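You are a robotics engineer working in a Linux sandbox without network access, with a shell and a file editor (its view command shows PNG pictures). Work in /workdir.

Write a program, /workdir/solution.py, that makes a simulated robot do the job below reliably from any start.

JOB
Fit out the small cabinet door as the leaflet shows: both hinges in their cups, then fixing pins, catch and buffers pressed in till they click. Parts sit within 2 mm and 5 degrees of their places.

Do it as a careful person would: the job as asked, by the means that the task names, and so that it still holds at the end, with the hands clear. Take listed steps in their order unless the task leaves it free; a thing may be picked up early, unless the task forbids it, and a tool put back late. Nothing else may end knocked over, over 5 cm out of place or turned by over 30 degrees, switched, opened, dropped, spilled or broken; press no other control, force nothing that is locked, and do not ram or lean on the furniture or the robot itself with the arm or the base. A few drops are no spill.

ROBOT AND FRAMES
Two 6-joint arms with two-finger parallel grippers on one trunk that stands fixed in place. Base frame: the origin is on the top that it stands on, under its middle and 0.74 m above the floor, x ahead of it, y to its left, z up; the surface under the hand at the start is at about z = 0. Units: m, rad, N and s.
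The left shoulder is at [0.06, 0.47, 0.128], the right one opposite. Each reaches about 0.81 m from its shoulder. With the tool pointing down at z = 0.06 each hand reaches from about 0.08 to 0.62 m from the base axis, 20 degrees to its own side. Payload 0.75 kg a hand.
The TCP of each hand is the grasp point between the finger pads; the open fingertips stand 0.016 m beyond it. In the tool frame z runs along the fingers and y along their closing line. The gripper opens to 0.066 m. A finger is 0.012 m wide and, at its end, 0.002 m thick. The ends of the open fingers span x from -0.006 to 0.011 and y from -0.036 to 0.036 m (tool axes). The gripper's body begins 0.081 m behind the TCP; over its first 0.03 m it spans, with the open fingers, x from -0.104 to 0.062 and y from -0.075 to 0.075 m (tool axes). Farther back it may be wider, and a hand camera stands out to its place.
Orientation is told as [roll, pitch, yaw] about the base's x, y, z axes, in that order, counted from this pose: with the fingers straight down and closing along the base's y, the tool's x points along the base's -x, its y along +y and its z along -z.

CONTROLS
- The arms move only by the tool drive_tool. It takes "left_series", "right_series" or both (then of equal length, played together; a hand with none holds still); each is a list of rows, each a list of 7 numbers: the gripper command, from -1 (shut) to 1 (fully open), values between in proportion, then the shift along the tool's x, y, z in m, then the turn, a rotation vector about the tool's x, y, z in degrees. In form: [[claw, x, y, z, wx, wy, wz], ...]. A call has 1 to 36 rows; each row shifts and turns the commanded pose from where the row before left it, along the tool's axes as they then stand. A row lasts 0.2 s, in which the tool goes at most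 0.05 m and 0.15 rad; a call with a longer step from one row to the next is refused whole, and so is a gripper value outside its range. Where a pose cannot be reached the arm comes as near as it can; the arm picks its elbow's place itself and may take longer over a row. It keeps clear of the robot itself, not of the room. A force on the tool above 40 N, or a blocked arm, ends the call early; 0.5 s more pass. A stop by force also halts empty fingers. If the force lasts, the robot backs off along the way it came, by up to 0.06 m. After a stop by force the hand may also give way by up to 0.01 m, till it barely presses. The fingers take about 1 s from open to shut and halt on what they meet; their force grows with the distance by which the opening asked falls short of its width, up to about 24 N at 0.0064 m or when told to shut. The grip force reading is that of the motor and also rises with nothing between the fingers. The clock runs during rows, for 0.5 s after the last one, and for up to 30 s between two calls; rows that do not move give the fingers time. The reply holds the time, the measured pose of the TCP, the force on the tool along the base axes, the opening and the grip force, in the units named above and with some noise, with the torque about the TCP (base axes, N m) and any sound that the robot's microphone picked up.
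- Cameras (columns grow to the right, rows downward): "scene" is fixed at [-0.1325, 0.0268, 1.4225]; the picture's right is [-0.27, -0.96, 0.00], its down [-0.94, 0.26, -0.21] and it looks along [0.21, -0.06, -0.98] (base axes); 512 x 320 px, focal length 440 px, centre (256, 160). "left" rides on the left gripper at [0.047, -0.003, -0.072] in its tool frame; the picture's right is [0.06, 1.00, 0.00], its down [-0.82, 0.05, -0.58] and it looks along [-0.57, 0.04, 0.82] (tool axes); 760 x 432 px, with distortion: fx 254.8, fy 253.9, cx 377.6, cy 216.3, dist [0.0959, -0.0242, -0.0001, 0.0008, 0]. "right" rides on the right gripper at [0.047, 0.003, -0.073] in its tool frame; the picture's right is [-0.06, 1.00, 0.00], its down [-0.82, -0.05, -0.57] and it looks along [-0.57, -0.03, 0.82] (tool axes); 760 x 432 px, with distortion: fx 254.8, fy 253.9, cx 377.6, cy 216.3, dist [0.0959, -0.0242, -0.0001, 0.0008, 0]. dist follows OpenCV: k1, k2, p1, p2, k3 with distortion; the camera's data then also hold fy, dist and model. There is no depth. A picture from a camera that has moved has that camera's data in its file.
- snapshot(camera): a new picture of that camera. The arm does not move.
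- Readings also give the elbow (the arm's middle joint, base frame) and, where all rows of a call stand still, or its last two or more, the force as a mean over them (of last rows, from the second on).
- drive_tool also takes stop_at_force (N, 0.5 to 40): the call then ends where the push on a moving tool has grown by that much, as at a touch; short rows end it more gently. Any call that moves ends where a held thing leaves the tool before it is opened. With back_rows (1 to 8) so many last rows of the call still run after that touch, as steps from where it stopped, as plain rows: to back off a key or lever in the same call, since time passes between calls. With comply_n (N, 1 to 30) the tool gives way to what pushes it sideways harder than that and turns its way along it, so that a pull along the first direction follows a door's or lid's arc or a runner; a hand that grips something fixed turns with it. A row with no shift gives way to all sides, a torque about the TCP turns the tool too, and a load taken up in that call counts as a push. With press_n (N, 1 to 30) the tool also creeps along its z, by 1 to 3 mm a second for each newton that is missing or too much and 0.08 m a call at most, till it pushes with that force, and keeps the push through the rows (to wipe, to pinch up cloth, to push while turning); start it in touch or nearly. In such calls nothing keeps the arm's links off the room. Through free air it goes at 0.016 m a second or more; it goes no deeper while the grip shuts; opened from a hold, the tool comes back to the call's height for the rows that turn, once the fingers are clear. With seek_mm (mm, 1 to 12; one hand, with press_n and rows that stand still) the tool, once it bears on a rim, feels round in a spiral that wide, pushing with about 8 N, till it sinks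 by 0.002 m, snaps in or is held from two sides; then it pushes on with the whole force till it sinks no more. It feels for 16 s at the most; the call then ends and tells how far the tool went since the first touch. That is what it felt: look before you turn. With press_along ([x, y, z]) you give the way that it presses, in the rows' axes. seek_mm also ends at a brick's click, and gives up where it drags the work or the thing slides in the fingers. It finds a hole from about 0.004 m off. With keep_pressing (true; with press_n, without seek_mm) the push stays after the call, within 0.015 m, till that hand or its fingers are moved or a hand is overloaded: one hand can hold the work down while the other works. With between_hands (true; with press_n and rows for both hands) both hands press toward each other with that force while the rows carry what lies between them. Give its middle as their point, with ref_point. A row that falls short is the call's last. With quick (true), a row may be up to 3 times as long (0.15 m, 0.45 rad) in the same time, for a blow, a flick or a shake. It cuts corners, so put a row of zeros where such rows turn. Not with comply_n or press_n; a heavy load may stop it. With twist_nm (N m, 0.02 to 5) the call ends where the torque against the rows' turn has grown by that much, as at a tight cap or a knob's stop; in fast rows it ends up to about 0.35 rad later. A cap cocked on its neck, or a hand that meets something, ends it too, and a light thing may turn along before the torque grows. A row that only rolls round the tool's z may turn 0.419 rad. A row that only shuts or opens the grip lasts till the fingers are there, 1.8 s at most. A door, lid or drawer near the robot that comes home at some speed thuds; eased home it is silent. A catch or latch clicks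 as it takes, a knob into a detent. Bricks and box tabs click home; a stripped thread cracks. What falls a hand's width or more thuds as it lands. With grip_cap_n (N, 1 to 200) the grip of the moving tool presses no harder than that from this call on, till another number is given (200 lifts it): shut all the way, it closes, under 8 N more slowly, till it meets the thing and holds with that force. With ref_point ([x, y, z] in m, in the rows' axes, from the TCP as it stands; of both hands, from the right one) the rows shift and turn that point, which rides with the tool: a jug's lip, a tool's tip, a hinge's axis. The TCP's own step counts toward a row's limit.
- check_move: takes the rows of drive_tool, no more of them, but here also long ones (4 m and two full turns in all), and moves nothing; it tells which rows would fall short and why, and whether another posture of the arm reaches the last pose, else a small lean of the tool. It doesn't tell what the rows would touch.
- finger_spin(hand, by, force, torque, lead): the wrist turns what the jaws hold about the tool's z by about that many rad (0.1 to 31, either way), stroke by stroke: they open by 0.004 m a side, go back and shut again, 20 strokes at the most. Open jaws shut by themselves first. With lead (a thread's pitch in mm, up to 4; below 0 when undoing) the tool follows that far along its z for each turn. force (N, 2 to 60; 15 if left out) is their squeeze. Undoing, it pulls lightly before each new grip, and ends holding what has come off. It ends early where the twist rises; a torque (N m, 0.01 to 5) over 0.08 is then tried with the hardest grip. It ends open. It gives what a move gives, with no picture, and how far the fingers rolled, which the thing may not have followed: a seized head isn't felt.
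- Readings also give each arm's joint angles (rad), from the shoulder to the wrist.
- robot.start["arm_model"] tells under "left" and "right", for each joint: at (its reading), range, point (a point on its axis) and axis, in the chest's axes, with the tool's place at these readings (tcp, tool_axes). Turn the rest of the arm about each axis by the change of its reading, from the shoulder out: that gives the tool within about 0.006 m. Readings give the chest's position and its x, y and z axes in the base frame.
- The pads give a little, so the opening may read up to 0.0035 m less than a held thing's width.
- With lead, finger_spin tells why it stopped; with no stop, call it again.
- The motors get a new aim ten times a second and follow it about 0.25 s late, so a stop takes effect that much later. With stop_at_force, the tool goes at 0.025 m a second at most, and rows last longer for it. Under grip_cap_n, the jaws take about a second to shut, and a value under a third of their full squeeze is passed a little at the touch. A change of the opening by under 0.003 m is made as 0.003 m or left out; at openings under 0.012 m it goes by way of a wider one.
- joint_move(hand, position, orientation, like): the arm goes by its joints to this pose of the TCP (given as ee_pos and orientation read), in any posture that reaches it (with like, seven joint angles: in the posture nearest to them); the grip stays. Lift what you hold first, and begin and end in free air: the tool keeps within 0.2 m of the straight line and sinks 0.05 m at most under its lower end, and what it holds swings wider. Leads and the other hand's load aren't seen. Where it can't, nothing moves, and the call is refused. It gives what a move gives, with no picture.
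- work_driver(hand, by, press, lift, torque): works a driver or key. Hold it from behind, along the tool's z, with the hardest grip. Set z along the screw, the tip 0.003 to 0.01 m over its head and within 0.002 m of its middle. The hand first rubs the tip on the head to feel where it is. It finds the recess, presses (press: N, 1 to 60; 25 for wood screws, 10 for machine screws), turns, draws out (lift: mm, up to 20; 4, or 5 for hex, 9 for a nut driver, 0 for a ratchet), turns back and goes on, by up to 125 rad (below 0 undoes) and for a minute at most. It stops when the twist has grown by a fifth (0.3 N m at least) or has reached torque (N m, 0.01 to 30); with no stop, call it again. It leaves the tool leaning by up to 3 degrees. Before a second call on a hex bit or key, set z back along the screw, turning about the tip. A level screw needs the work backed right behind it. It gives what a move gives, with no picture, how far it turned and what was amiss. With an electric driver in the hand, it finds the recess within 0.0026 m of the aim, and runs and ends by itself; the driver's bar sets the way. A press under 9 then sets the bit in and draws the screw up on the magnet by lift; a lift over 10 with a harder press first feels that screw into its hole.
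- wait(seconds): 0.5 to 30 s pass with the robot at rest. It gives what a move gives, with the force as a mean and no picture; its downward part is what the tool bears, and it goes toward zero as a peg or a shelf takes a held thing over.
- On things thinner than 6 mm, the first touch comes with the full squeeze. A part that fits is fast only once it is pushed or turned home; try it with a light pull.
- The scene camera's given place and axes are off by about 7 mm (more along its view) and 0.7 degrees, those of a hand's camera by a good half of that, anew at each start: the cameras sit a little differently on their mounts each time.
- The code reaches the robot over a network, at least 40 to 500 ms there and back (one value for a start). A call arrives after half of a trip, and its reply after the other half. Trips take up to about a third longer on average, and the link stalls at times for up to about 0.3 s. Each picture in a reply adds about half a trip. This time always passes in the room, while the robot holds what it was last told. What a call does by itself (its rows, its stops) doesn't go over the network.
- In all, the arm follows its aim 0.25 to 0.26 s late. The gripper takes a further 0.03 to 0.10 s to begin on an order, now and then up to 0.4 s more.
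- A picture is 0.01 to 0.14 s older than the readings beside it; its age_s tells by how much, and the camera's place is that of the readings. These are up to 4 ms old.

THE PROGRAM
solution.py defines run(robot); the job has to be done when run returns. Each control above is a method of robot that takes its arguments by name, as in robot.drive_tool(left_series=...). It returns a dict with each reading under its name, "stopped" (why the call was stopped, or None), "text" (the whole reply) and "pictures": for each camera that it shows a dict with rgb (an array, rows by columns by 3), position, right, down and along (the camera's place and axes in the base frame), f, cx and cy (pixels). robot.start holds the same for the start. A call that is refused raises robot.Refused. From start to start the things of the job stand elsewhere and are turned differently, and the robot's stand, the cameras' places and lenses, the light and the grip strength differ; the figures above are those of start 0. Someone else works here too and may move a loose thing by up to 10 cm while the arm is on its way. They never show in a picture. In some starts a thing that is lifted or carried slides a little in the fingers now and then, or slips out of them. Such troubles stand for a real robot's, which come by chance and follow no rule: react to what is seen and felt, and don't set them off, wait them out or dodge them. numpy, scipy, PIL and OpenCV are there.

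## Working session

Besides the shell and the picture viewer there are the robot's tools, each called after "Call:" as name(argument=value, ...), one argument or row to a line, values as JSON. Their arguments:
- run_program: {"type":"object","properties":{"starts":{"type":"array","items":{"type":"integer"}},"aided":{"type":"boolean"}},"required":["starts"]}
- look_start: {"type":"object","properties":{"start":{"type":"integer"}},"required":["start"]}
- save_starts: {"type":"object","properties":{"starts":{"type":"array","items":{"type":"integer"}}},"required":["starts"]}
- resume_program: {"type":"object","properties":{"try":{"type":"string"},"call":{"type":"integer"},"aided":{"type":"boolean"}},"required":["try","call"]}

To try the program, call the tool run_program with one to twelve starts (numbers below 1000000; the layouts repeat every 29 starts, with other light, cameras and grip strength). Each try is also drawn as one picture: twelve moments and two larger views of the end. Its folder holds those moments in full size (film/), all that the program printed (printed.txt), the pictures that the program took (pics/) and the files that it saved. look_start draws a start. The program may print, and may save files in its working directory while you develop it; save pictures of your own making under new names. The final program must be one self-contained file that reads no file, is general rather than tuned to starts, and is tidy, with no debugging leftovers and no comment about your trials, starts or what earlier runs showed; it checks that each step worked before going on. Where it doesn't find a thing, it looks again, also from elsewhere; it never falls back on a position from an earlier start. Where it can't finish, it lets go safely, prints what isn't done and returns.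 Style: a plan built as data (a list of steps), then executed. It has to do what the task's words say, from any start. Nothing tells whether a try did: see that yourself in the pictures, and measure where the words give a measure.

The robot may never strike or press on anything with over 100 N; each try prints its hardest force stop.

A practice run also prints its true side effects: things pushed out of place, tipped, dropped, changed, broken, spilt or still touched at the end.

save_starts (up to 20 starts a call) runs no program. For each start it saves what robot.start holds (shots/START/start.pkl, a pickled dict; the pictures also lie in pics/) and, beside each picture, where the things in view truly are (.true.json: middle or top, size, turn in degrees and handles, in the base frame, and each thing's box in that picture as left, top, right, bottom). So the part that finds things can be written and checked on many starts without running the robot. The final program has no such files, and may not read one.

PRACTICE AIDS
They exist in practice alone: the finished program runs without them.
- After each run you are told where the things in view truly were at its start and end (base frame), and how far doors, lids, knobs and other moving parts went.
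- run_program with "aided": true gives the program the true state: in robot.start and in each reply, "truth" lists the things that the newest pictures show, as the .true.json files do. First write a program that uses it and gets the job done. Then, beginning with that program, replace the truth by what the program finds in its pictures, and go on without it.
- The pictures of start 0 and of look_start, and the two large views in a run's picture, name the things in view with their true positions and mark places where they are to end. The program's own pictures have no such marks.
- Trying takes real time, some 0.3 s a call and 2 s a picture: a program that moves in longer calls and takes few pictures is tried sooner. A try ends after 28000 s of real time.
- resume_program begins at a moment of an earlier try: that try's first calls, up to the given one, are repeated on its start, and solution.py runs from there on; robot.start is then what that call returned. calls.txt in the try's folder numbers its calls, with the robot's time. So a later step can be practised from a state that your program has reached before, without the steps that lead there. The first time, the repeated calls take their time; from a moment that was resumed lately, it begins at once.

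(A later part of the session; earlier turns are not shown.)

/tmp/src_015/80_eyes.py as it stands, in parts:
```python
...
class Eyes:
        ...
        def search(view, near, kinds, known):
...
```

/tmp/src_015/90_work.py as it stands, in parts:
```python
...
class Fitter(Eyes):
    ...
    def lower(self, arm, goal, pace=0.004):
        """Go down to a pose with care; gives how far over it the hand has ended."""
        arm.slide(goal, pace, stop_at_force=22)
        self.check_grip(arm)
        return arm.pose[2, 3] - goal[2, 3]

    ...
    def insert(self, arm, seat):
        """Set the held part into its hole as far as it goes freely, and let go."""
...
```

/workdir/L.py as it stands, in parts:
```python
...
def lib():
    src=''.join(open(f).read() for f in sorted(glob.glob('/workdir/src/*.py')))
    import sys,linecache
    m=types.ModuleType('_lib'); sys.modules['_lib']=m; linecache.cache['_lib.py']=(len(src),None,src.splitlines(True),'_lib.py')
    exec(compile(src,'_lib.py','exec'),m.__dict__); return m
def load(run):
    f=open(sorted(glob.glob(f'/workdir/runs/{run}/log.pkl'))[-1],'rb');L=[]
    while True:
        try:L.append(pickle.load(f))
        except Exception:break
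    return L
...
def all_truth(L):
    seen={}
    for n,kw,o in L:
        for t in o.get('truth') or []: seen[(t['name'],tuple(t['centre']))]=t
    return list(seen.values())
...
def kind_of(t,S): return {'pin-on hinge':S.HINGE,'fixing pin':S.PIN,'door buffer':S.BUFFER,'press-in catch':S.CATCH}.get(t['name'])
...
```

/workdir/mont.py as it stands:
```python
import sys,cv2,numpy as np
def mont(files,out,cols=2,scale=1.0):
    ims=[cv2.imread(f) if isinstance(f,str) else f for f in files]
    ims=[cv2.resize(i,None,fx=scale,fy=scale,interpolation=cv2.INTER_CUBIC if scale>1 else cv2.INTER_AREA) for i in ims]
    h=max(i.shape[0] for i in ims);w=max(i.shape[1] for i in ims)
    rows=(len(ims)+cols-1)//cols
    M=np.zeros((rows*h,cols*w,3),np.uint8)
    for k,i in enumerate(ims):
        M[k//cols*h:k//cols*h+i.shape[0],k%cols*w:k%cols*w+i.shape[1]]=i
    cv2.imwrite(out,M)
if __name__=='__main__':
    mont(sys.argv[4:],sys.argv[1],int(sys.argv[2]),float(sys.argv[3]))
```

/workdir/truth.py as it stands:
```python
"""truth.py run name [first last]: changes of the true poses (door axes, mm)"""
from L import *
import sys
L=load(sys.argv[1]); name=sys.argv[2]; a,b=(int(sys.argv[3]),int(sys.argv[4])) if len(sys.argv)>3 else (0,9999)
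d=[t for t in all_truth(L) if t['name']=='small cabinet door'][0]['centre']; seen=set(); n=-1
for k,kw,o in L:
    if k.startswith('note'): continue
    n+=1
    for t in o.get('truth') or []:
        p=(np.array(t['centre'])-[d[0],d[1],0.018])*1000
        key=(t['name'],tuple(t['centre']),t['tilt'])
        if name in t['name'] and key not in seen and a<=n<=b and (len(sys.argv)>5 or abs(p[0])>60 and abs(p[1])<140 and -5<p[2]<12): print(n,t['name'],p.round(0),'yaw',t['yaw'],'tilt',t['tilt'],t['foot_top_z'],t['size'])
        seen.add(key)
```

View /workdir/v/m.png

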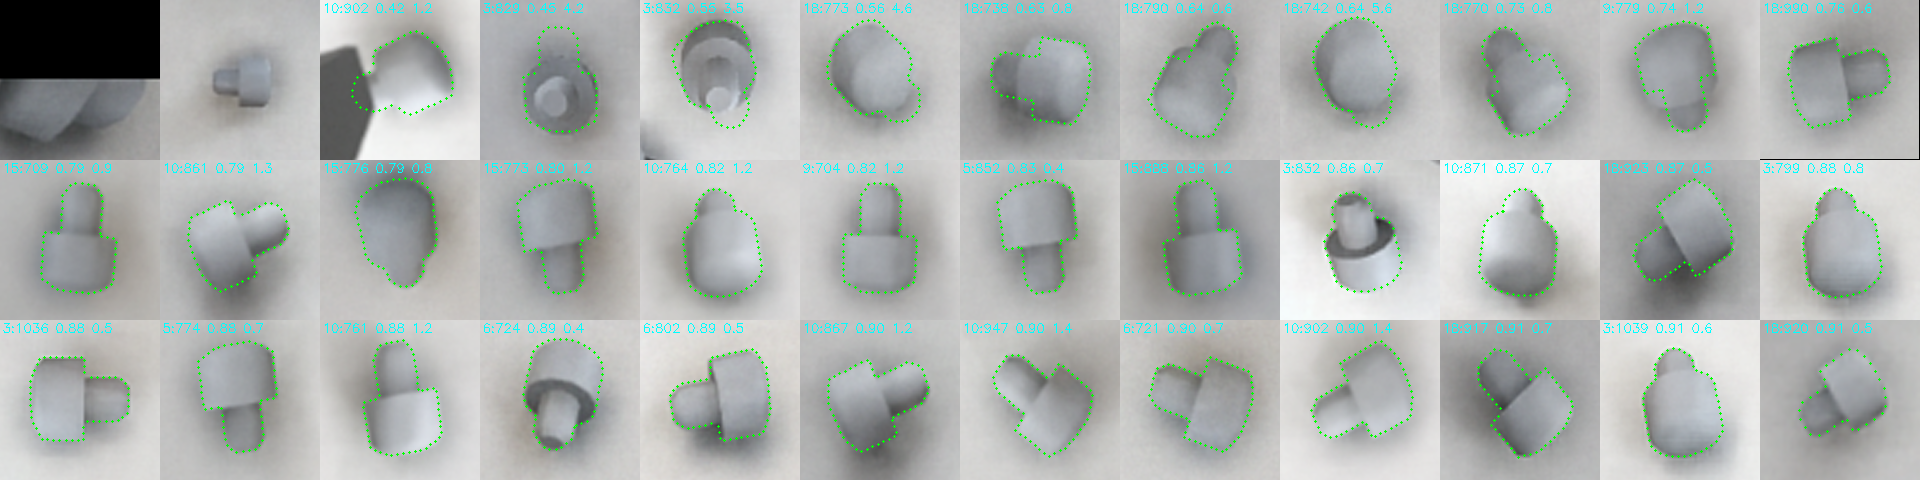

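```bash
cd /workdir && cat > an28.py <<'E'
"""each lowering of an insert: what was left, force, and the true offset from the hole"""
from L import *
import re,sys
S=lib(); holes=np.array(S.PIN_HOLES+S.BUFFER_HOLES+[np.mean(S.CATCH_HOLES,0)]+[c+[.019,0,0] for c in S.CUPS])
for run in sorted(glob.glob('runs/'+sys.argv[1])):
    run=run[5:]; L=[e for e in load(run) if not e[0].startswith('note:')]
    T=open(f'runs/{run}/trace.txt').read().split('\n'); ins=False; out=[]
    for l in T:
        if ' insert(' in l: ins=True; cur=[]
        if ins and ' lower(' in l:
            n=int(l.split()[0]); m=re.search(r'-> (-?[\d.]+) \w+\[.*F\[(.*)\]',l); o=L[n][2]
            d=[t for t in all_truth(L[:n+1]) if t['name']=='small cabinet door'][-1]['centre']
            s=list(L[n][1])[0][:-7]; c=[t for t in o['truth'] if kind_of(t,S)]
            t=min(c,key=lambda t:np.linalg.norm(np.array(t['centre'])-o[s+'_ee_pos']),default=None)
            p=np.array(t['centre'])-[d[0],d[1],.018] if t else np.zeros(3); h=holes[np.linalg.norm(holes[:,:2]-p[:2],axis=1).argmin()]
            cur.append(f"{n}:{float(m[1])*1000:.1f}mm {m[2].split(',')[2]}N {((p-h)*1000).round().astype(int)}t{t and t['tilt']}")
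        if ins and ('insert ->' in l or '!! insert' in l):
            ins=False
            if len(cur)>int(sys.argv[2]): print(run[-7:],t and t['name'][-6:],' | '.join(cur[:6]))
E
python3 an28.py '015_*' 2 | cut -c1-260; python3 truth.py 015_start18 buffer 715 800 all | cut -c1-70 | head
```

```text
start10  hinge 255:7.2mm  10.6N [ 2  3 15]t1 | 273:5.4mm  9.8N [ 1  1 14]t1 | 293:3.5mm  8.7N [ 1  1 13]t2 | 308:0.2mm  0.8N [ 0  1 11]t2 | 309:1.3mm  1.2N [-1  0  7]t1
start10 ng pin 461:4.0mm  1.1N [ 0  1 11]t0 | 478:3.6mm  4.1N [-1  0 12]t1 | 487:1.3mm  5.6N [ 0  0 10]t1 | 488:-0.7mm  3.5N [0 0 8]t1
start11 ng pin 511:3.6mm  5.4N [ 1  1 11]t1 | 524:1.8mm  7.0N [0 0 9]t1 | 525:-0.3mm  5.9N [0 0 7]t0
start13  hinge 247:5.5mm  0.6N [-1  3 15]t0 | 261:1.1mm  1.6N [-1  0 11]t1 | 262:0.2mm  1.0N [-1  0  5]t1
start13 ng pin 345:3.1mm  3.1N [-1  1 11]t2 | 362:1.1mm  4.8N [-1  0  9]t3 | 363:-0.3mm  3.2N [-1  0  8]t3
start15 ng pin 550:5.5mm  -0.9N [ 1 -4 14]t1 | 570:4.4mm  -0.2N [ 1 -3 13]t0 | 579:1.7mm  4.3N [ 0 -1 10]t0 | 580:1.3mm  5.7N [0 0 9]t0
start15 buffer 802:4.4mm  10.9N [ 0 -2 10]t170 | 811:4.2mm  6.1N [ 0 -1 10]t170 | 824:4.6mm  5.0N [-1 -4 10]t171 | 835:4.6mm  12.5N [ 0 -4 10]t170 | 855:3.2mm  11.3N [0 0 9]t176 | 874:3.7mm  1.0N [ 1  0 10]t177
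start18 ng pin 504:3.3mm  5.4N [ 0 -1 10]t3 | 521:3.7mm  1.9N [ 0  0 11]t2 | 531:2.4mm  4.0N [ 0  0 10]t1 | 532:2.1mm  5.1N [ 0  0 10]t0
start18 buffer 817:3.8mm  2.8N [-1  1  9]t25 | 833:3.9mm  3.4N [ 0  3 10]t25 | 850:3.6mm  10.3N [-1  1  9]t25 | 865:-0.8mm  5.4N [ 2 -2  5]t24 | 866:-0.8mm  6.7N [ 2 -2  5]t24
_start2  hinge 173:5.6mm  -0.4N [ 1 -1 15]t1 | 187:-0.9mm  1.6N [-1  0  8]t2 | 188:0.5mm  1.8N [ 0 -1  4]t2
_start3  hinge 179:4.0mm  3.3N [-1 -1 14]t1 | 196:3.3mm  9.1N [ 0  0 13]t1 | 207:-0.1mm  1.4N [-1  0  9]t0 | 208:-0.3mm  0.9N [-1  0  4]t0
_start3  hinge 288:3.7mm  2.7N [-3  0 14]t1 | 306:3.6mm  2.7N [-3  1 14]t1 | 321:1.1mm  4.3N [-3  0 12]t5 | 322:5.6mm  5.2N [-2  0 12]t6 | 339:-1.1mm  1.2N [-2 -1 12]t5 | 340:0.8mm  2.6N [0 0 8]t5
_start3 ng pin 417:3.5mm  5.9N [ 2  3 13]t2 | 437:1.9mm  5.0N [ 0  0 11]t1 | 438:0.2mm  3.5N [-1  0  9]t1
_start3 ng pin 510:3.7mm  2.4N [ 0  2 11]t0 | 519:2.1mm  4.4N [ 0 -1 10]t1 | 520:1.4mm  6.6N [0 0 9]t3
_start5  hinge 177:3.4mm  1.4N [-1 -1 13]t0 | 186:4.5mm  7.7N [ 1 -3 15]t1 | 201:-0.1mm  1.9N [-1  0  9]t0 | 202:0.8mm  0.9N [-1  0  5]t0
_start5 ng pin 389:3.8mm  3.0N [ 2 -2 13]t1 | 399:1.3mm  4.3N [ 0 -1 10]t2 | 400:1.1mm  4.3N [ 0 -1 10]t2
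_start7  hinge 193:2.8mm  0.9N [-1 -2 14]t1 | 194:7.1mm  10.4N [ 0 -1 13]t2 | 204:3.3mm  7.0N [-3  2 14]t3 | 224:0.9mm  1.1N [-1  0 11]t1 | 225:-0.4mm  2.2N [-1  1  5]t1
_start9 ng pin 327:3.2mm  5.8N [ 0  1 10]t3 | 335:2.7mm  4.9N [ 0  0 10]t2 | 336:1.3mm  4.5N [0 0 9]t3
_start9 buffer 804:5.0mm  12.3N [ 0  4 10]t23 | 811:4.6mm  14.5N [ 0  3 10]t19 | 820:3.9mm  14.5N [-1  1  9]t15 | 830:0.8mm  9.7N [ 0 -1  6]t12 | 831:-0.1mm  13.5N [ 0 -1  5]t11
724 door buffer [ -28. -411.  -11.] yaw -60.0 tilt 90 [0.0, 0.015] [0.
725 door buffer [ -28. -411.   20.] yaw -117.0 tilt 90 [0.03, 0.045] [
726 door buffer [ -27. -411.   20.] yaw -118.0 tilt 90 [0.03, 0.046] [
727 door buffer [ 33. -72.  39.] yaw -84.0 tilt 90 [0.05, 0.065] [0.01
728 door buffer [-12.  -1.  27.] yaw -86.0 tilt 91 [0.038, 0.053] [0.0
729 door buffer [-12.   0.  27.] yaw -86.0 tilt 91 [0.038, 0.053] [0.0
730 door buffer [-9. -1.  8.] yaw -103.0 tilt 91 [0.018, 0.033] [0.015
732 door buffer [-9.  0.  9.] yaw -115.0 tilt 91 [0.019, 0.035] [0.015
733 door buffer [-11.   4.   7.] yaw 131.0 tilt 64 [0.012, 0.037] [0.0
758 door buffer [  32. -351.  -11.] yaw -20.0 tilt 90 [0.0, 0.015] [0.
```

```bash
cd /workdir && python3 - <<'E'
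import re,glob,collections
R=collections.defaultdict(list)
for f in sorted(glob.glob('/workdir/runs/015_*/trace.txt')):
    cur=None
    for l in open(f):
        m=re.search(r' press\((\D+)',l)
        if m: cur=m[1].strip(' )\n'); F=[]; snap=''
        m=re.search(r'(drive|lower).*F\[.*?, .*?, ([^\]]*)\]( \[.*)?$',l)
        if cur and m and 'snap' in l: snap=f"{max(F+[float(m[2])]):.0f}"
        if cur and m: F.append(float(m[2]))
        if not cur and 'snap' in l: print('snap outside press',f,l[:100])
        m=re.search(r'press -> <2:(\w+) (\S+)>',l)
        if m: R[cur].append(f"{snap or '-'}/{float(m[2])*1000:.1f}"); cur=None
for k,v in R.items(): print(k,' '.join(v))
E
grep -h -A3 "check(hinge" runs/015_*/trace.txt | grep " fit " | sed -E 's/.*m(0\.[0-9]+).*moved (.*)/\1 \2/' | tr '\n' ';' | cut -c1-900; cat an22.py
```

```text
hinge -/-1.8 -/-0.8 -/-2.1 -/-1.3 -/-1.4 -/-1.6 -/-0.3 -/-0.1 -/-1.8 -/-1.1 -/-1.2 -/-1.4 -/0.4 -/0.5 -/-1.8 -/-1.0 -/-1.3 -/-0.4 -/-2.0 -/-2.2 -/-1.0
fixing pin 14/-0.3 13/-0.8 14/-0.4 13/-0.3 11/-0.9 12/-1.6 12/0.3 12/-0.3 14/-0.4 14/0.1 12/0.3 11/1.6 12/1.4 13/1.0 16/-0.8 12/-0.6 13/-0.2 17/-0.7 12/-0.7 15/0.8 18/0.2 13/0.4 13/0.4 11/-0.3 14/-0.7 12/0.5 13/0.3 13/-0.6 12/-0.3 14/0.6 13/0.4 12/-0.4 12/-0.8 14/0.0 12/0.7
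catch 24/0.3 30/0.6 26/-0.5 19/1.8 24/-0.2 18/-0.5 19/0.5
buffer -/-10.9 18/-0.4 12/0.3 17/0.6 17/0.6 13/-0.7 15/-0.1 -/4.1 -/4.3 -/4.3 20/0.6 18/0.6 14/-0.5 16/0.2 13/-0.2 14/0.0 17/-1.4 19/0.4
0.89 [0.7 0.1 -0.7] [0.0, 2.6, -0.1];0.77 [0.9 -0.0 0.7] [0.3, 1.3, -0.2];0.80 [0.8 0.3 0.5] [0.3, 1.3, 0.2];0.87 [0.8 0.2 -0.4] [0.1, 2.6, 0.8];0.90 [0.9 0.5 -0.5] [0.2, 2.8, 0.5];0.89 [0.8 0.0 -0.4] [0.3, 2.9, -0.0];0.83 [0.8 0.2 0.5] [0.2, 1.9, 0.1];0.80 [0.9 -0.0 0.4] [-0.2, 1.9, -0.1];0.90 [0.5 0.2 -0.5] [0.2, 2.3, -0.0];0.84 [0.7 -0.0 -0.0] [-0.3, 1.7, -0.1];0.88 [0.7 0.0 -0.2] [0.2, 2.5, -0.5];0.73 [0.9 -0.4 0.5] [-0.2, 0.9, -0.9];0.83 [0.8 0.1 -0.5] [0.4, 2.4, -0.2];0.82 [0.8 -0.1 -0.0] [0.1, 2.2, -0.3];0.90 [0.8 0.2 -0.1] [0.2, 2.7, -0.3];0.80 [0.6 -0.2 -0.2] [0.1, 2.2, -0.3];0.90 [0.8 0.2 -0.3] [0.1, 2.5, -0.2];0.88 [0.8 -0.1 0.1] [-0.2, 2.2, -0.6];0.87 [0.8 0.3 -0.1] [0.3, 2.3, -0.0];0.80 [0.8 0.2 0.1] [0.0, 1.6, -0.2];0.81 [0.6 0.6 -0.7] [-0.1, 2.4, 0.2];
"""how the parts of a layout can be fetched"""
from L import *
import time,sys
S=lib(); DEG=S.DEG
st=pickle.load(open('shots/0/start.pkl','rb'))
class R: start=st
arms=[S.Arm(R,s) for s in('left','right')]
for r in [int(a) for a in sys.argv[1:]] or RUNS9:
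    try: B,P=pickle.load(open(f'v/b{r}.pkl','rb')),None
    except Exception: B=None
    V,door,T=data(r,S); b=S.Bench(door,arms)
    if B is None:
        for v in V:
            if v.tag=='survey': b.add(v)
        b.map_out(); found=[]
        for v in V:
            if v.tag=='survey': found+=S.find_parts(v,door,lambda p:S.unit(p-v.pose[:3,3])[2]<-0.55 and b.could_lie(p))
        B=dict(from_racks=b.from_racks,from_walls=b.from_walls,leaflet=b.leaflet,leaflet_width=b.leaflet_width),[(p.kind.name,p.pose,p.match) for p in S.distinct(S.best_first(found)) if p.match>0.6]
        pickle.dump(B,open(f'v/b{r}.pkl','wb'))
    b.__dict__.update(B[0]); b.loose=[S.Part(KIND(S,k),p,m) for k,p,m in B[1]]; P=S.Planner(b,arms); out=[]
    for p in b.loose:
        p.pose=p.kind.righted(p.pose); t0=time.time(); F=P.fetchings(p); h=F and F[0][1]
        if not F or F[0][0]<0.5: out.append(f"\n   {p.kind.name} {(p.place[:2]*1000).round()} n{len(F)} "+(f"{F[0][0]:.2f} {h.grip.centre} {h.grip.axis.round(1)} l{h.lean/DEG:.0f} g{h.gap*1000:.1f} room {b.clearance(h.arm,h.arm.joints_for(h.tool(p)),h.opening)*1000:.1f}" if F else '')+f' {time.time()-t0:.1f}s')
    print(r,len(b.loose),*out)
```

```bash
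cd /workdir && ls && wc -l src/*.py dev/*.py && cat mk.sh ed.py && cat src/10_geometry.py src/20_arm.py
```

```text
L.py
a_tmp.py
an1.py
an10.py
an11.py
an12.py
an13.py
an14.py
an15.py
an16.py
an17.py
an18.py
an19.py
an2.py
an20.py
an21.py
an22.py
an23.py
an24.py
an25.py
an26.py
an27.py
an28.py
an3.py
an4.py
an5.py
an6.py
an7.py
an8.py
an9.py
cal.pkl
crops.py
dev
ed.py
fits.py
mapview.py
mk.sh
mont.py
old_state.py
pics
replay.py
resume.py
runs
shots
show.py
solution.py
src
start0
truth.py
v
   109 src/10_geometry.py
   295 src/20_arm.py
   130 src/30_view.py
   102 src/40_door.py
   301 src/50_parts.py
   148 src/60_bench.py
   157 src/70_plan.py
   201 src/80_eyes.py
   272 src/90_work.py
    45 dev/base.py
     3 dev/blob.py
    46 dev/common.py
    24 dev/e1.py
    23 dev/e2.py
    18 dev/e3.py
    56 dev/e4.py
    60 dev/e5.py
    28 dev/e6.py
    27 dev/e7.py
    26 dev/kin.py
    22 dev/log.py
     7 dev/resume.py
    27 dev/state.py
   108 dev/trace.py
    57 dev/vis0.py
  2292 total
#!/bin/sh
# dev build: library + logging (+ optional files); "final" builds the plain program
cd /workdir
if [ "$1" = final ]; then cat src/*.py > solution.py; else cat src/*.py dev/log.py dev/state.py "$@" dev/trace.py > solution.py; fi
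python3 -c "import ast;ast.parse(open('solution.py').read())" && wc -l solution.py
def sub(f,a,b,n=1):
    f='/workdir/src/'+f if not f.startswith(('dev','/')) else f
    s=open(f).read(); assert s.count(a)>=1,(f,a); open(f,'w').write(s.replace(a,b) if n==0 else s.replace(a,b,n))
def between(f,a,b,new):
    """replace from the start of a up to (not including) b"""
    f='/workdir/src/'+f if not f.startswith(('dev','/')) else f
    s=open(f).read(); i=s.index(a); j=s.index(b,i+1) if b else len(s); open(f,'w').write(s[:i]+new+s[j:])
import copy
import itertools
import re
from dataclasses import dataclass
from functools import cache, cached_property

import cv2
import numpy as np
from scipy import ndimage
from scipy.spatial.transform import Rotation

MM = 1e-3
DEG = np.pi / 180
X, Y, UP = np.eye(3)


class Trouble(Exception):
    """A step did not work out; the caller may look again and retry."""


# ---------------------------------------------------------------- geometry

def rot(vector):
    return cv2.Rodrigues(np.asarray(vector, float))[0]


def rotvec(matrix):
    return Rotation.from_matrix(matrix).as_rotvec()


def unit(vector):
    return vector / (np.linalg.norm(vector, axis=-1, keepdims=True) + 1e-12)


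def wrap(angle):
    return (angle + np.pi) % (2 * np.pi) - np.pi


def heading(angle):
    return np.array([np.cos(angle), np.sin(angle), 0.0])


def bearing(vector):
    return np.arctan2(vector[1], vector[0])


def frame(position=(0, 0, 0), axes=np.eye(3)):
    pose = np.eye(4)
    pose[:3, :3], pose[:3, 3] = axes, position
    return pose


def inverse(pose):
    return frame(-pose[:3, :3].T @ pose[:3, 3], pose[:3, :3].T)


def carry(pose, points):
    """Points given in the pose's own axes, expressed in its parent's."""
    return np.asarray(points) @ pose[:3, :3].T + pose[:3, 3]


def nudged(pose, twist):
    """The pose shifted by twist[:3] and turned about itself by twist[3:]."""
    return frame(pose[:3, 3] + twist[:3], rot(twist[3:]) @ pose[:3, :3])


def shifted(pose, shift):
    return frame(pose[:3, 3] + shift, pose[:3, :3])


def twist_between(first, second):
    return np.r_[second[:3, 3] - first[:3, 3], rotvec(second[:3, :3] @ first[:3, :3].T)]


def tool_axes(azimuth, lean=0.0, side=0.0):
    """Fingers down, the hand's camera facing the azimuth; lean swings the fingers that way."""
    return rot(UP * azimuth) @ rot(X * side) @ rot(Y * (np.pi - lean))


def gradient(function, size, step=1e-5):
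    """A vector function's value at zero and its Jacobian there."""
    value = function(np.zeros(size))
    return value, np.stack([(function(d) - value) / step for d in np.eye(size) * step], -1)


def ramp(values, zero, one):
    return np.clip((values - zero) / (one - zero), 0, 1)


def leeway(shift, rise, tilt, turn):
    """How far a pose may be off: sideways and up in mm, in tilt and turn in degrees."""
    return np.diag([shift * MM, shift * MM, rise * MM, tilt * DEG, tilt * DEG, turn * DEG])


def block(xs, ys, zs):
    """The corners of a box given in millimetres."""
    return np.array(list(itertools.product(xs, ys, zs))) * MM


def turned(profile, x=0.0, y=0.0, count=20):
    """Points on an upright round body with a profile of (radius, height), all in millimetres."""
    return np.array([[x, y, height] + radius * heading(2 * np.pi * k / count)
                     for radius, height in profile for k in range(count)]) * MM


def box_distance(points, boxes):
    """How far each point is from the nearest of some upright boxes, each given by two corners; below 0 inside."""
    beyond = np.maximum(boxes[:, 0] - points[:, None], points[:, None] - boxes[:, 1])
    return np.min(np.linalg.norm(np.maximum(beyond, 0), axis=2) + np.minimum(beyond.max(axis=2), 0), axis=1)


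# ---------------------------------------------------------------- the arm

WAIST_LIMIT = 1.325                 # farther inward the arm meets the robot's body
SAG = np.array([0, 3.2, 2.2, 0, 0, 0]) * 1e-3                # rad per N m of own weight
GIVE = np.array([3.2, 6.3, 3.2, 25, 25, 25]) * 1e-3          # rad per N m of a push
STICTION = np.array([2.6, 17.5, 5.8, 2.8, 2.8, 2.0]) * 1e-3  # rad of command lost to friction
JERK = np.array([1.6, 1.8, 2.4, 2.8, 2.8, 3.5]) * 1e-3       # rad by which a small move scatters
# Spread of the calibration: base pose, joint zeros, joint flex, camera mount.
CALIBRATION_SPREAD = np.r_[[10 * MM] * 2, 3 * MM, [0.5 * DEG] * 2, 2 * DEG,
                           [1.0 * DEG] * 3, [3.0 * DEG] * 2, 4.0 * DEG,
                           [0.001] * 2, 0.01, [5 * MM] * 3, [0.5 * DEG] * 3]


class Kinematics:
    """Closed-form model of one arm, with a calibration from read joints to the true pose."""

    def __init__(self, start, side):
        model = start["arm_model"][side]
        points = np.array(model["point"]) + start["chest position"]
        upper = points[3] - points[1]
        self.shoulder = points[1]
        self.upper = np.linalg.norm(upper)
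        self.fore = np.linalg.norm(points[5] - points[3])
        self.hand = np.linalg.norm(np.array(model["tcp"]) - model["point"][5])
        forward = np.cross(model["axis"][1], UP)
        self.crook = np.arctan2(upper @ forward, upper[2]) - model["at"][1]
        self.limits = np.array(model["range"])[[0, 1, 3, 4, 5, 6]] + [0.06, -0.06]
        self.limits[0] = -WAIST_LIMIT, WAIST_LIMIT
        self.calibration = np.zeros(len(CALIBRATION_SPREAD))

    def links(self, q):
        """Elbow, wrist and tool pose of the ideal arm."""
        waist = rot(UP * q[0])
        fore = waist @ rot(Y * (q[1] + q[2]))
        elbow = self.shoulder + self.upper * waist @ rot(Y * (q[1] + self.crook))[:, 2]
        wrist = elbow + self.fore * fore[:, 2]
        axes = fore @ rot(UP * q[3]) @ rot(Y * q[4]) @ rot(UP * q[5])
        return elbow, wrist, frame(wrist + self.hand * axes[:, 2], axes)

    def ideal_pose(self, q):
        return self.links(q)[2]

    def ideal_joints(self, pose):
        """Joints of the ideal arm for a tool pose, elbow up; None where it is too far."""
        wrist = pose[:3, 3] - self.hand * pose[:3, 2] - self.shoulder
        span = np.linalg.norm(wrist)
        bend = (span ** 2 - self.upper ** 2 - self.fore ** 2) / (2 * self.upper * self.fore)
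        if abs(bend) >= 1:
            return None
        bend = np.arccos(bend)
        upper = (np.arctan2(np.hypot(*wrist[:2]), wrist[2])
                 - np.arctan2(self.fore * np.sin(bend), self.upper + self.fore * np.cos(bend)))
        waist = bearing(wrist)
        rest = (rot(UP * waist) @ rot(Y * (upper + bend))).T @ pose[:3, :3]
        return np.array([waist, upper - self.crook, bend + self.crook, bearing(rest[:, 2]),
                         np.arccos(np.clip(rest[2, 2], -1, 1)), np.arctan2(rest[2, 1], -rest[2, 0])])

    def weight(self, q):
        """Rough torque of the arm's own weight on each pitch joint, N m."""
        upper = self.upper * np.sin(q[1] + self.crook)
        fore = self.fore * np.sin(q[1] + q[2])
        hand = 0.09 * np.sin(q[1] + q[2] + q[4] * np.cos(q[3]))
        wrist = 7.8 * hand
        elbow = wrist + 11.5 * fore
        return np.array([0, elbow + 20.7 * upper, elbow, 0, wrist, 0])

    def joint_errors(self, q, calibration):
        flex = np.zeros(6)
        flex[[1, 2, 4]] = calibration[12:15]
        return calibration[6:12] + flex * self.weight(q)

    def base_error(self, calibration):
        return nudged(frame(self.shoulder), calibration[:6]) @ frame(-self.shoulder)

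    def true_pose(self, q, calibration=None):
        calibration = self.calibration if calibration is None else calibration
        return self.base_error(calibration) @ self.ideal_pose(q + self.joint_errors(q, calibration))

    def joints_for(self, pose):
        """Read joints that put the tool at a true pose; None where it is too far."""
        q = self.ideal_joints(inverse(self.base_error(self.calibration)) @ pose)
        if q is None:
            return None
        q = q - self.joint_errors(q - self.calibration[6:12], self.calibration)
        return np.r_[q[:5], wrap(q[5])]

    def slack(self, q):
        """How far the joints keep from their ends, from full stretch and from a straight wrist."""
        if q is None:
            return -1.0
        return min(np.min(q - self.limits[:, 0]), np.min(self.limits[:, 1] - q),
                   q[2] - self.crook - 0.25, q[4] - 0.15, 2.2 - abs(q[3]))


class Arm(Kinematics):
    """Moves one arm in true poses, making up for sag and joint friction."""

    def __init__(self, robot, side):
        super().__init__(robot.start, side)
        self.robot, self.side = robot, side
        self.outward = 1 if side == "left" else -1
        self.opening = OPENING          # as asked for
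        self.held = None                # the part in its fingers, in the tool's axes
        self.grasp = None               # that part's pose when the fingers closed
        self.clicks = 0                 # how many it has heard
        self.stiction = STICTION.copy()
        self.play = np.zeros(6)         # where each joint stands within its friction, -1 to 1
        self.drift = np.eye(4)          # what the last picture found beyond the calibration
        self.sightings = []
        self.white = np.ones(3)         # the colour that its camera gives to white
        self.take(robot.start)
        self.given_mount = inverse(self.ideal_pose(self.q)) @ camera_pose(robot.start["pictures"][side])

    def take(self, reply):
        """Keep the readings of a reply."""
        self.reply = reply
        axes = Rotation.from_euler("xyz", reply[self.side + "_orientation"]).as_matrix()
        self.q = self.ideal_joints(frame(reply[self.side + "_ee_pos"], axes @ np.diag([-1, 1, -1])))
        self.width = reply[self.side + "_grip_width"]
        self.force = np.array(reply[self.side + "_wrist_force"])

    @property
    def pose(self):
        return self.drift @ self.true_pose(self.q)

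    @property
    def claw(self):
        return float(np.clip(2 * self.opening / OPENING - 1, -1, 1))

    def mount(self, calibration=None):
        """The camera's pose in the tool's axes."""
        calibration = self.calibration if calibration is None else calibration
        return nudged(self.given_mount, calibration[15:21])

    def joints_at(self, pose):
        q = self.joints_for(inverse(self.drift) @ pose)
        if self.slack(q) < -0.03:
            raise Trouble(f"the {self.side} arm cannot reach there")
        return q

    def friction(self, q):
        loaded = np.ones(6)
        loaded[1] = 0.45 + 0.55 * abs(self.weight(q)[1]) / 7.0
        return self.stiction * loaded

    def command_for(self, q, play):
        return q - SAG * self.weight(q) + self.friction(q) * play

    def rows_through(self, commands):
        poses = [self.ideal_pose(c) for c in commands]
        steps = [inverse(a) @ b for a, b in zip(poses, poses[1:])]
        return [[float(v) for v in (self.claw, *s[:3, 3], *rotvec(s[:3, :3]) / DEG)] for s in steps]

    def drive(self, rows, **options):
        """Play rows; False where the call ended early or fell short."""
        for first in range(0, len(rows), 36):
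            self.take(self.robot.drive_tool(**{self.side + "_series": rows[first:first + 36]}, **options))
            self.clicks += bool(re.search(r"heard:.*(snap|click)", self.reply["text"]))
            if self.reply["stopped"] or "out of reach" in self.reply["text"]:
                return False
        return True

    def follow(self, path, **options):
        """Go through a list of joint positions, one row for each."""
        start, before = self.q, self.play
        play, marks = 0.4 * before, start
        commands = [self.command_for(start, before)]
        for index, q in enumerate(path):
            ahead = path[min(index + 1, len(path) - 1)] - marks
            play = np.where(np.abs(ahead) > 0.0007, np.sign(ahead), play)
            marks = np.where(np.abs(q - marks) > 0.0007, q, marks)
            commands.append(self.command_for(q, play))
        done = self.drive(self.rows_through(commands), **options)
        wanted, went = path[-1] - start, self.q - start
        lag = (commands[-1] - self.command_for(self.q, 0)) / self.friction(self.q)
        if not done:
            self.play = 0.5 * play
        elif np.abs(wanted).max() > 0.08:
            self.play = play
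        else:
            driven = np.abs(play) == 1
            stuck = driven & (went * play < 0.001)
            self.play = np.clip(np.where(driven, 0.6 * lag + 0.4 * play, lag), -2, 2)
            self.play = np.where(stuck, 0.85 * play, self.play)
            turned = driven & (play * before < 0)
            self.stiction *= np.where(turned, 1 + 0.2 * np.clip(lag * play - 1, -0.4, 0.4), 1)
            self.stiction = np.clip(self.stiction, 0.5 * STICTION, 1.8 * STICTION)
        return done

    def allows(self, path):
        """Whether the robot finds all of a way within reach and clear of itself."""
        rows = self.rows_through([self.q, *path[:-1:1 + len(path) // 30], path[-1]])
        try:
            return "would fall short" not in self.robot.check_move(**{self.side + "_series": rows})["text"]
        except self.robot.Refused:
            return False

    def in_rows(self, path):
        """A way through joint positions, in steps that each suit one row."""
        poses = [self.ideal_pose(q) for q in path]
        steps = np.array([twist_between(a, b) for a, b in itertools.pairwise(poses)])
        sizes = np.maximum(np.linalg.norm(steps[:, :3], axis=1) / 0.03, np.linalg.norm(steps[:, 3:], axis=1) / 0.1)
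        marks = np.r_[0, np.cumsum(sizes + 1e-6)]
        at = np.linspace(0, marks[-1], int(marks[-1]) + 2)[1:]
        return list(np.stack([np.interp(at, marks, column) for column in np.transpose(path)], -1))

    def joint_line(self, start, goal):
        return self.in_rows(np.linspace(start, goal, 12))

    def slide(self, goal, pace=0.015, **options):
        """Take the tool to a true pose along a straight line."""
        start = self.pose
        twist = twist_between(start, goal)
        count = int(max(np.linalg.norm(twist[:3]) / pace, np.linalg.norm(twist[3:]) / 0.08)) + 1
        path = [self.joints_at(nudged(start, twist * (k + 1) / count)) for k in range(count)]
        return self.follow(path, **options)

    def settle(self, goal, point=(0, 0, 0.012), within=0.6 * MM, tries=8):
        """Correct in free air till a point of the tool is where the goal pose puts it.

        The joints move in small jerks, so each correction uses as few of them as it can.
        Gives the distance that is left.
        """
        def miss(change):
            pose = self.drift @ self.true_pose(self.q + change)
            return np.r_[(carry(pose, point) - carry(goal, point)) * [1, 1, 0.7],
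                         0.025 * twist_between(goal, pose)[3:]]

        for attempt in range(tries + 1):
            error, slope = gradient(miss, 6)
            left = np.linalg.norm(error)
            if left < within * (1 + attempt / tries / 2) or attempt == tries:
                return left
            options = []
            for chosen in list(itertools.product((0, 1), repeat=6))[1:]:
                change = -np.linalg.lstsq(slope * chosen, error, rcond=None)[0] * chosen
                change = np.sign(change) * np.maximum(np.abs(change), 0.7 * JERK)
                scatter = np.sum((slope * chosen * JERK) ** 2)
                options.append((np.sum((error + slope @ change) ** 2) + 0.6 * scatter, change))
            change = min(options, key=lambda option: option[0])[1]
            steps = 2 + int(np.abs(change).max() / 0.04)
            self.follow([self.q + change * min(k + 1, steps) / steps for k in range(steps + 1)])

    def push(self, point, most):
        """Push straight down with a point of the tool, harder step by step, till a click or that force.

        Each joint is commanded ahead by what it yields, so the point does not wander. Gives where it got to.
        """
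        start, clicks = carry(self.pose, point), self.clicks
        command = self.command_for(self.q, self.play)
        for _ in range(18):
            tip = self.pose @ frame(point)
            slope = gradient(lambda d: twist_between(tip, self.drift @ self.true_pose(self.q + d) @ frame(point)), 6)[1]
            back = np.r_[0.6 * (start - tip[:3, 3])[:2], np.zeros(4)]
            change = np.linalg.solve(slope, back) - 3.0 * GIVE * slope[2]
            done = self.drive(self.rows_through(np.linspace(command, command + change, 3)))
            command = command + change
            if not done or self.clicks > clicks or self.force[2] > most or start[2] - tip[2, 3] > 0.016:
                break
        reached, self.play = carry(self.pose, point), np.zeros(6)
        if done:
            self.drive(self.rows_through(np.linspace(command, self.command_for(self.q, 0), 4)))
        return reached

    def open_to(self, width):
        self.opening = width
        return self.drive([[self.claw, 0, 0, 0, 0, 0, 0]])

    def snapshot(self):
        """A picture, placed where the calibration expects the camera."""
        picture = self.robot.snapshot(camera=self.side)["pictures"][self.side]
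        q = self.ideal_joints(camera_pose(picture) @ inverse(self.given_mount))
        return View(picture, self.true_pose(q) @ self.mount(), q, self.mount(), self.width, self.white)

    def learn(self, view, information):
        """Add a camera pose that was measured on the door to the calibration."""
        doubt = np.linalg.inv(information + np.eye(6)) + leeway(0.3, 0.3, 0.07, 0.07) ** 2
        self.sightings.append((view.q, view.pose, np.linalg.cholesky(np.linalg.inv(doubt)).T))
        self.calibrate()

    def calibrate(self):
        """Fit the calibration to all camera poses measured on the door so far."""
        def misses(calibration):
            mount = self.mount(calibration)
            return np.array([root @ twist_between(seen, self.true_pose(q, calibration) @ mount)
                             for q, seen, root in self.sightings])

        for _ in range(3):
            miss, slope = gradient(lambda d: misses(self.calibration + d), len(self.calibration), 1e-6)
            trust = 1 / (1 + np.sum(miss ** 2, axis=1) / max(20, 3 * np.median(np.sum(miss ** 2, axis=1))))
            normal = np.einsum("n,nij,nik->jk", trust, slope, slope) + np.diag(CALIBRATION_SPREAD ** -2)
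            pull = np.einsum("n,nij,ni->j", trust, slope, miss) + self.calibration / CALIBRATION_SPREAD ** 2
            self.calibration = self.calibration - np.linalg.solve(normal, pull)
```

```bash
cd /workdir && cat src/30_view.py src/40_door.py
```

```text
# ---------------------------------------------------------------- pictures

OPENING = 0.066
# A finger's sections from its base to its tip in the tool's axes, mm: z, x from and to, inner and outer face.
FINGER = np.array([(-81, -24, 22, 3, 24), (-55, -24, 31, 3, 24), (-47, -22, 29, 3, 23),
                   (-35, -18, 21, 3, 20), (16, -2.5, 8.5, 0, 1.5)])


@cache
def shut_finger(depths, across):
    sections = [[np.interp(z, FINGER[:, 0], column) for column in FINGER.T] for z in depths]
    return np.array([(x, y, z) for z, first, last, *faces in sections
                     for x in np.linspace(first, last, across) for y in faces]) * MM


def finger_points(width, side, depths, across=2):
    """Points on both faces of a finger at the given tool z (mm)."""
    return (shut_finger(depths, across) + Y * width / 2) * [1, side, 1]


def camera_pose(picture):
    left, _, right = np.linalg.svd(np.array([picture["right"], picture["down"], picture["along"]]).T)
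    return frame(picture["position"], left @ right)


class View:
    """A hand camera's picture with the pose that it was taken from."""

    def __init__(self, picture, pose, q, mount, width, white=(1, 1, 1)):
        self.rgb = (picture["rgb"] / white).astype(np.float32)
        self.focal = np.array([picture["f"], picture.get("fy", picture["f"])])
        self.centre = np.array([picture["cx"], picture["cy"]])
        self.distortion = np.array(picture.get("dist", np.zeros(5)), float)
        self.pose, self.q, self.mount, self.width = pose, q, mount, width

    def project(self, points, pose=None):
        """Pixels of points; those that the lens cannot see land far outside the picture."""
        pose = self.pose if pose is None else pose
        local = (points - pose[:3, 3]) @ pose[:3, :3]
        depth = np.maximum(local[..., 2], 0.005)
        x, y = local[..., 0] / depth, local[..., 1] / depth
        spread = np.minimum(x * x + y * y, 3.0)
        k1, k2, p1, p2, k3 = self.distortion
        gain = 1 + spread * (k1 + spread * (k2 + spread * k3))
        bent = np.stack([x * gain + 2 * p1 * x * y + p2 * (spread + 2 * x * x),
                         y * gain + 2 * p2 * x * y + p1 * (spread + 2 * y * y)], -1)
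        return bent * self.focal + self.centre

    def on_level(self, pixel, height):
        """Where the ray through a pixel meets a horizontal plane."""
        matrix = np.array([[self.focal[0], 0, self.centre[0]], [0, self.focal[1], self.centre[1]], [0, 0, 1]])
        flat = cv2.undistortPoints(np.array([[pixel]], float), matrix, self.distortion)[0, 0]
        ray = self.pose[:3, :3] @ np.r_[flat, 1]
        return self.pose[:3, 3] + ray * (height - self.pose[2, 3]) / min(ray[2], -1e-3)

    def filled(self, outlines, grow=0):
        """A mask of the picture with these outlines filled in and grown by some pixels."""
        mask = np.zeros(self.rgb.shape[:2], np.uint8)
        for outline in outlines:
            cv2.fillPoly(mask, [np.int32(np.clip(outline, -4000, 4000) * 16)], 1, shift=4)
        return cv2.dilate(mask, np.ones((2 * grow + 1,) * 2)).astype(np.float32)

    def around(self, points):
        """The outline of a convex body, from those of its points that are in front of the camera."""
        ahead = points[(points - self.pose[:3, 3]) @ self.pose[:3, 2] > 0.01]
        return cv2.convexHull(np.float32(self.project(ahead))) if len(ahead) else np.zeros((1, 1, 2))

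    @cached_property
    def free(self):
        """1 where the hand's own fingers do not hide the scene."""
        sections = [self.project(finger_points(self.width, side, depths), self.mount)
                    for side in (1, -1) for depths in ((16, -35), (-35, -47, -55, -81))]
        return 1 - self.filled([cv2.convexHull(np.float32(section)) for section in sections], 3)

    @cached_property
    def light(self):
        return cv2.GaussianBlur(self.rgb.mean(axis=2), (0, 0), 0.6)

    @cached_property
    def crispness(self):
        """High on the edges of things, low on soft shadows."""
        shade = np.log(self.light + 15)
        return np.abs(slopes(cv2.GaussianBlur(shade, (0, 0), 0.7) - cv2.GaussianBlur(shade, (0, 0), 2.5)))

    @cached_property
    def tints(self):
        red, green, blue = cv2.split(np.log(cv2.GaussianBlur(self.rgb, (0, 0), 1.0) + 6))
        return red - blue, red + blue - 2 * green

    @property
    def warmth(self):
        """High on all wood, near zero on grey things."""
        return self.tints[0]

    @property
    def redness(self):
        """Near zero on the table, above it on the catch, below it on the yellow racks."""
        return self.tints[1]


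def sample(image, pixels, outside=np.nan):
    """Interpolated image values at an array of pixels."""
    flat = np.reshape(pixels, (-1, 2)).astype(np.float32)
    padded = np.resize(flat, (len(flat) // 1000 + 1, 1000, 2))
    values = cv2.remap(image, padded[..., 0], padded[..., 1], cv2.INTER_LINEAR, borderValue=(outside,) * 4)
    return values.reshape(-1, *image.shape[2:])[:len(flat)].reshape(np.shape(pixels)[:-1] + image.shape[2:])


def slopes(image):
    """An image's gradient, as complex numbers."""
    return (cv2.Sobel(image, -1, 1, 0) + 1j * cv2.Sobel(image, -1, 0, 1)) / 8


def morphed(image, operation, width):
    return cv2.morphologyEx(np.float32(image), operation, np.ones((width, width)))


def convex_patches(mask, smallest):
    """A mask with its small patches left out and the others filled to their convex outlines."""
    filled = np.zeros(mask.shape, np.uint8)
    for contour in cv2.findContours(np.uint8(mask), cv2.RETR_EXTERNAL, cv2.CHAIN_APPROX_SIMPLE)[0]:
        if cv2.contourArea(contour) >= smallest:
            cv2.fillPoly(filled, [cv2.convexHull(contour)], 1)
    return filled > 0


def saturation(rgb):
    return np.ptp(rgb, axis=-1) / (rgb.max(axis=-1) + 8)


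# ---------------------------------------------------------------- the door
# Its axes: origin in the middle of its top face, x toward the hinge edge, z up.

DOOR_HALF = np.array([0.105, 0.150])
DOOR_TOP = 0.018
CUPS = [np.array([0.0826, y, 0]) for y in (0.090, -0.090)]
PIN_HOLES = [np.array([0.0716, y, 0]) for y in (0.116, 0.064, -0.116, -0.064)]
CATCH_HOLES = [np.array([-0.0816, y, 0]) for y in (0.016, -0.016)]
BUFFER_HOLES = [np.array([-0.0876, y, 0]) for y in (0.130, -0.130)]


def door_outline():
    """Points on the top face's edges and hole rims, with normals that lead off the face."""
    points, normals = [], []
    for along, across in ((0, 1), (1, 0)):
        for sign, offset in itertools.product((1, -1), np.arange(0.004, 2 * DOOR_HALF[along], 0.004)):
            normals.append(sign * np.eye(3)[across])
            points.append(normals[-1] * DOOR_HALF[across] + np.eye(3)[along] * (offset - DOOR_HALF[along]))
    rims = ((CUPS, 0.0184, 32), (PIN_HOLES, 0.0039, 12), (CATCH_HOLES, 0.0034, 12), (BUFFER_HOLES, 0.0049, 12))
    for centres, radius, count in rims:
        for centre, angle in itertools.product(centres, np.arange(count) * 2 * np.pi / count):
            normals.append(-heading(angle))
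            points.append(centre + radius * heading(angle))
    return np.array(points), np.array(normals)


DOOR_POINTS, DOOR_NORMALS = door_outline()
DOOR_RIM = np.concatenate([np.linspace(a, b, 20) for a, b in itertools.pairwise(
    np.array([(1, 1, 0), (-1, 1, 0), (-1, -1, 0), (1, -1, 0), (1, 1, 0)]) * np.r_[DOOR_HALF, 0])])


def over_door(door, place, margin=0.0):
    return bool(np.all(np.abs(carry(inverse(door), place)[:2]) < DOOR_HALF + margin))


def rough_door(view):
    """The door's pose that best matches the pale patch on the wood, and the share that matches."""
    coloured = saturation(view.rgb) > 0.24
    pale = (~coloured & (view.rgb.min(axis=2) > 110)).astype(np.float32) - coloured
    grid = np.stack(np.meshgrid(np.linspace(-1.2, 1.2, 18), np.linspace(-1.2, 1.2, 24), [0]), -1).reshape(-1, 3)
    sign = np.where(np.abs(grid).max(axis=1) < 1, 1.0, -1.0)
    grid[:, :2] *= DOOR_HALF
    best, best_score = None, -np.inf
    places = np.array(list(itertools.product(np.arange(0.2, 0.42, 0.006), np.arange(-0.16, 0.16, 0.006),
                                             [DOOR_TOP])))
    for yaw in np.arange(-15, 16, 3) * DEG:
        scores = sample(pale, view.project(places[:, None] + grid @ rot(UP * yaw).T), 0) @ sign / len(grid)
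        if scores.max() > best_score:
            best, best_score = frame(places[scores.argmax()], rot(UP * yaw)), scores.max()
    return best, best_score


def door_edges(view, pose, points, normals, reach):
    """Near each projected point: the step from the white face to wood, its normal, and if found."""
    pixels = view.project(points, pose)
    along = view.project(points + np.cross(UP, normals) * MM, pose) - pixels
    across = unit(along[:, ::-1] * [1, -1])
    across *= np.sign(np.sum(across * (view.project(points + normals * MM, pose) - pixels), axis=1))[:, None]
    offsets = np.arange(-reach - 3, reach + 3.1, 0.5)
    profile = sample(view.rgb, pixels[:, None] + offsets[:, None] * across[:, None])
    white, colour = profile.min(axis=2), saturation(profile)
    step = white[:, 4:-8] - white[:, 8:-4]
    plausible = ((colour[:, :-12] < 0.2) & (colour[:, 12:] > 0.27)
                 & (white[:, :-12] > 70) & (white[:, 12:] < 0.75 * white[:, :-12]))
    score = np.nan_to_num(np.where(plausible, step, 0))
    peak = np.clip(score.argmax(axis=1), 1, step.shape[1] - 2)
    rows = np.arange(len(points))
    before, top, after = (step[rows, peak + k] for k in (-1, 0, 1))
    found = (score[rows, peak] > 15) & (top >= before) & (top >= after)
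    offset = offsets[6:-6][peak] + 0.25 * (before - after) / (before - 2 * top + after - 1e-6)
    return pixels + across * offset[:, None], across, found


def sight_door(view, door, shift, turn, hidden=()):
    """Measure the camera's pose on the door, given how far off it may be and the outlines that hide the door.

    Gives the pose, the information that the picture holds on it, and the number of edge points.
    """
    points, normals = carry(door, DOOR_POINTS), DOOR_NORMALS @ door[:3, :3].T
    shown = sample(view.free * (1 - view.filled(hidden, 4)), view.project(points), 1) > 0.5
    points, normals = points[shown], normals[shown]
    prior = np.diag(np.r_[[shift] * 3, [turn] * 3, 0.3] ** -2.0)
    widest = np.clip(2.5 * view.focal[0] * (turn + shift / max(view.pose[2, 3], 0.08)), 4, 36)
    pose, bloom = view.pose, 0.0
    for reach in np.round(np.geomspace(widest, 2.5, int(2 + widest / 7))):
        edges, across, found = door_edges(view, pose, points, normals, reach)
        if found.sum() < 12:
            return view.pose, np.zeros((6, 6)), 0
        edges, across, seen = edges[found], across[found], points[found]
        for tolerance in reach / np.array([2, 3.5, 5, 6.5]):
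            miss, slope = gradient(lambda d: np.sum((view.project(seen, nudged(pose, d[:6])) - edges) * across,
                                                    axis=1) + bloom + d[6], 7)
            trust = 1 / (1 + (miss / tolerance) ** 2) / max(0.4, tolerance) ** 2
            information = slope.T @ (slope * trust[:, None])
            strayed = np.r_[twist_between(view.pose, pose), bloom]
            step = -np.linalg.solve(information + prior, slope.T @ (trust * miss) + prior @ strayed)
            pose, bloom = nudged(pose, step[:6]), bloom + step[6]
    coupled = information[:6, 6]
    information = information[:6, :6] - np.outer(coupled, coupled) / (information[6, 6] + prior[6, 6])
    return pose, information, int(np.sum(np.abs(miss) < 0.7))
```

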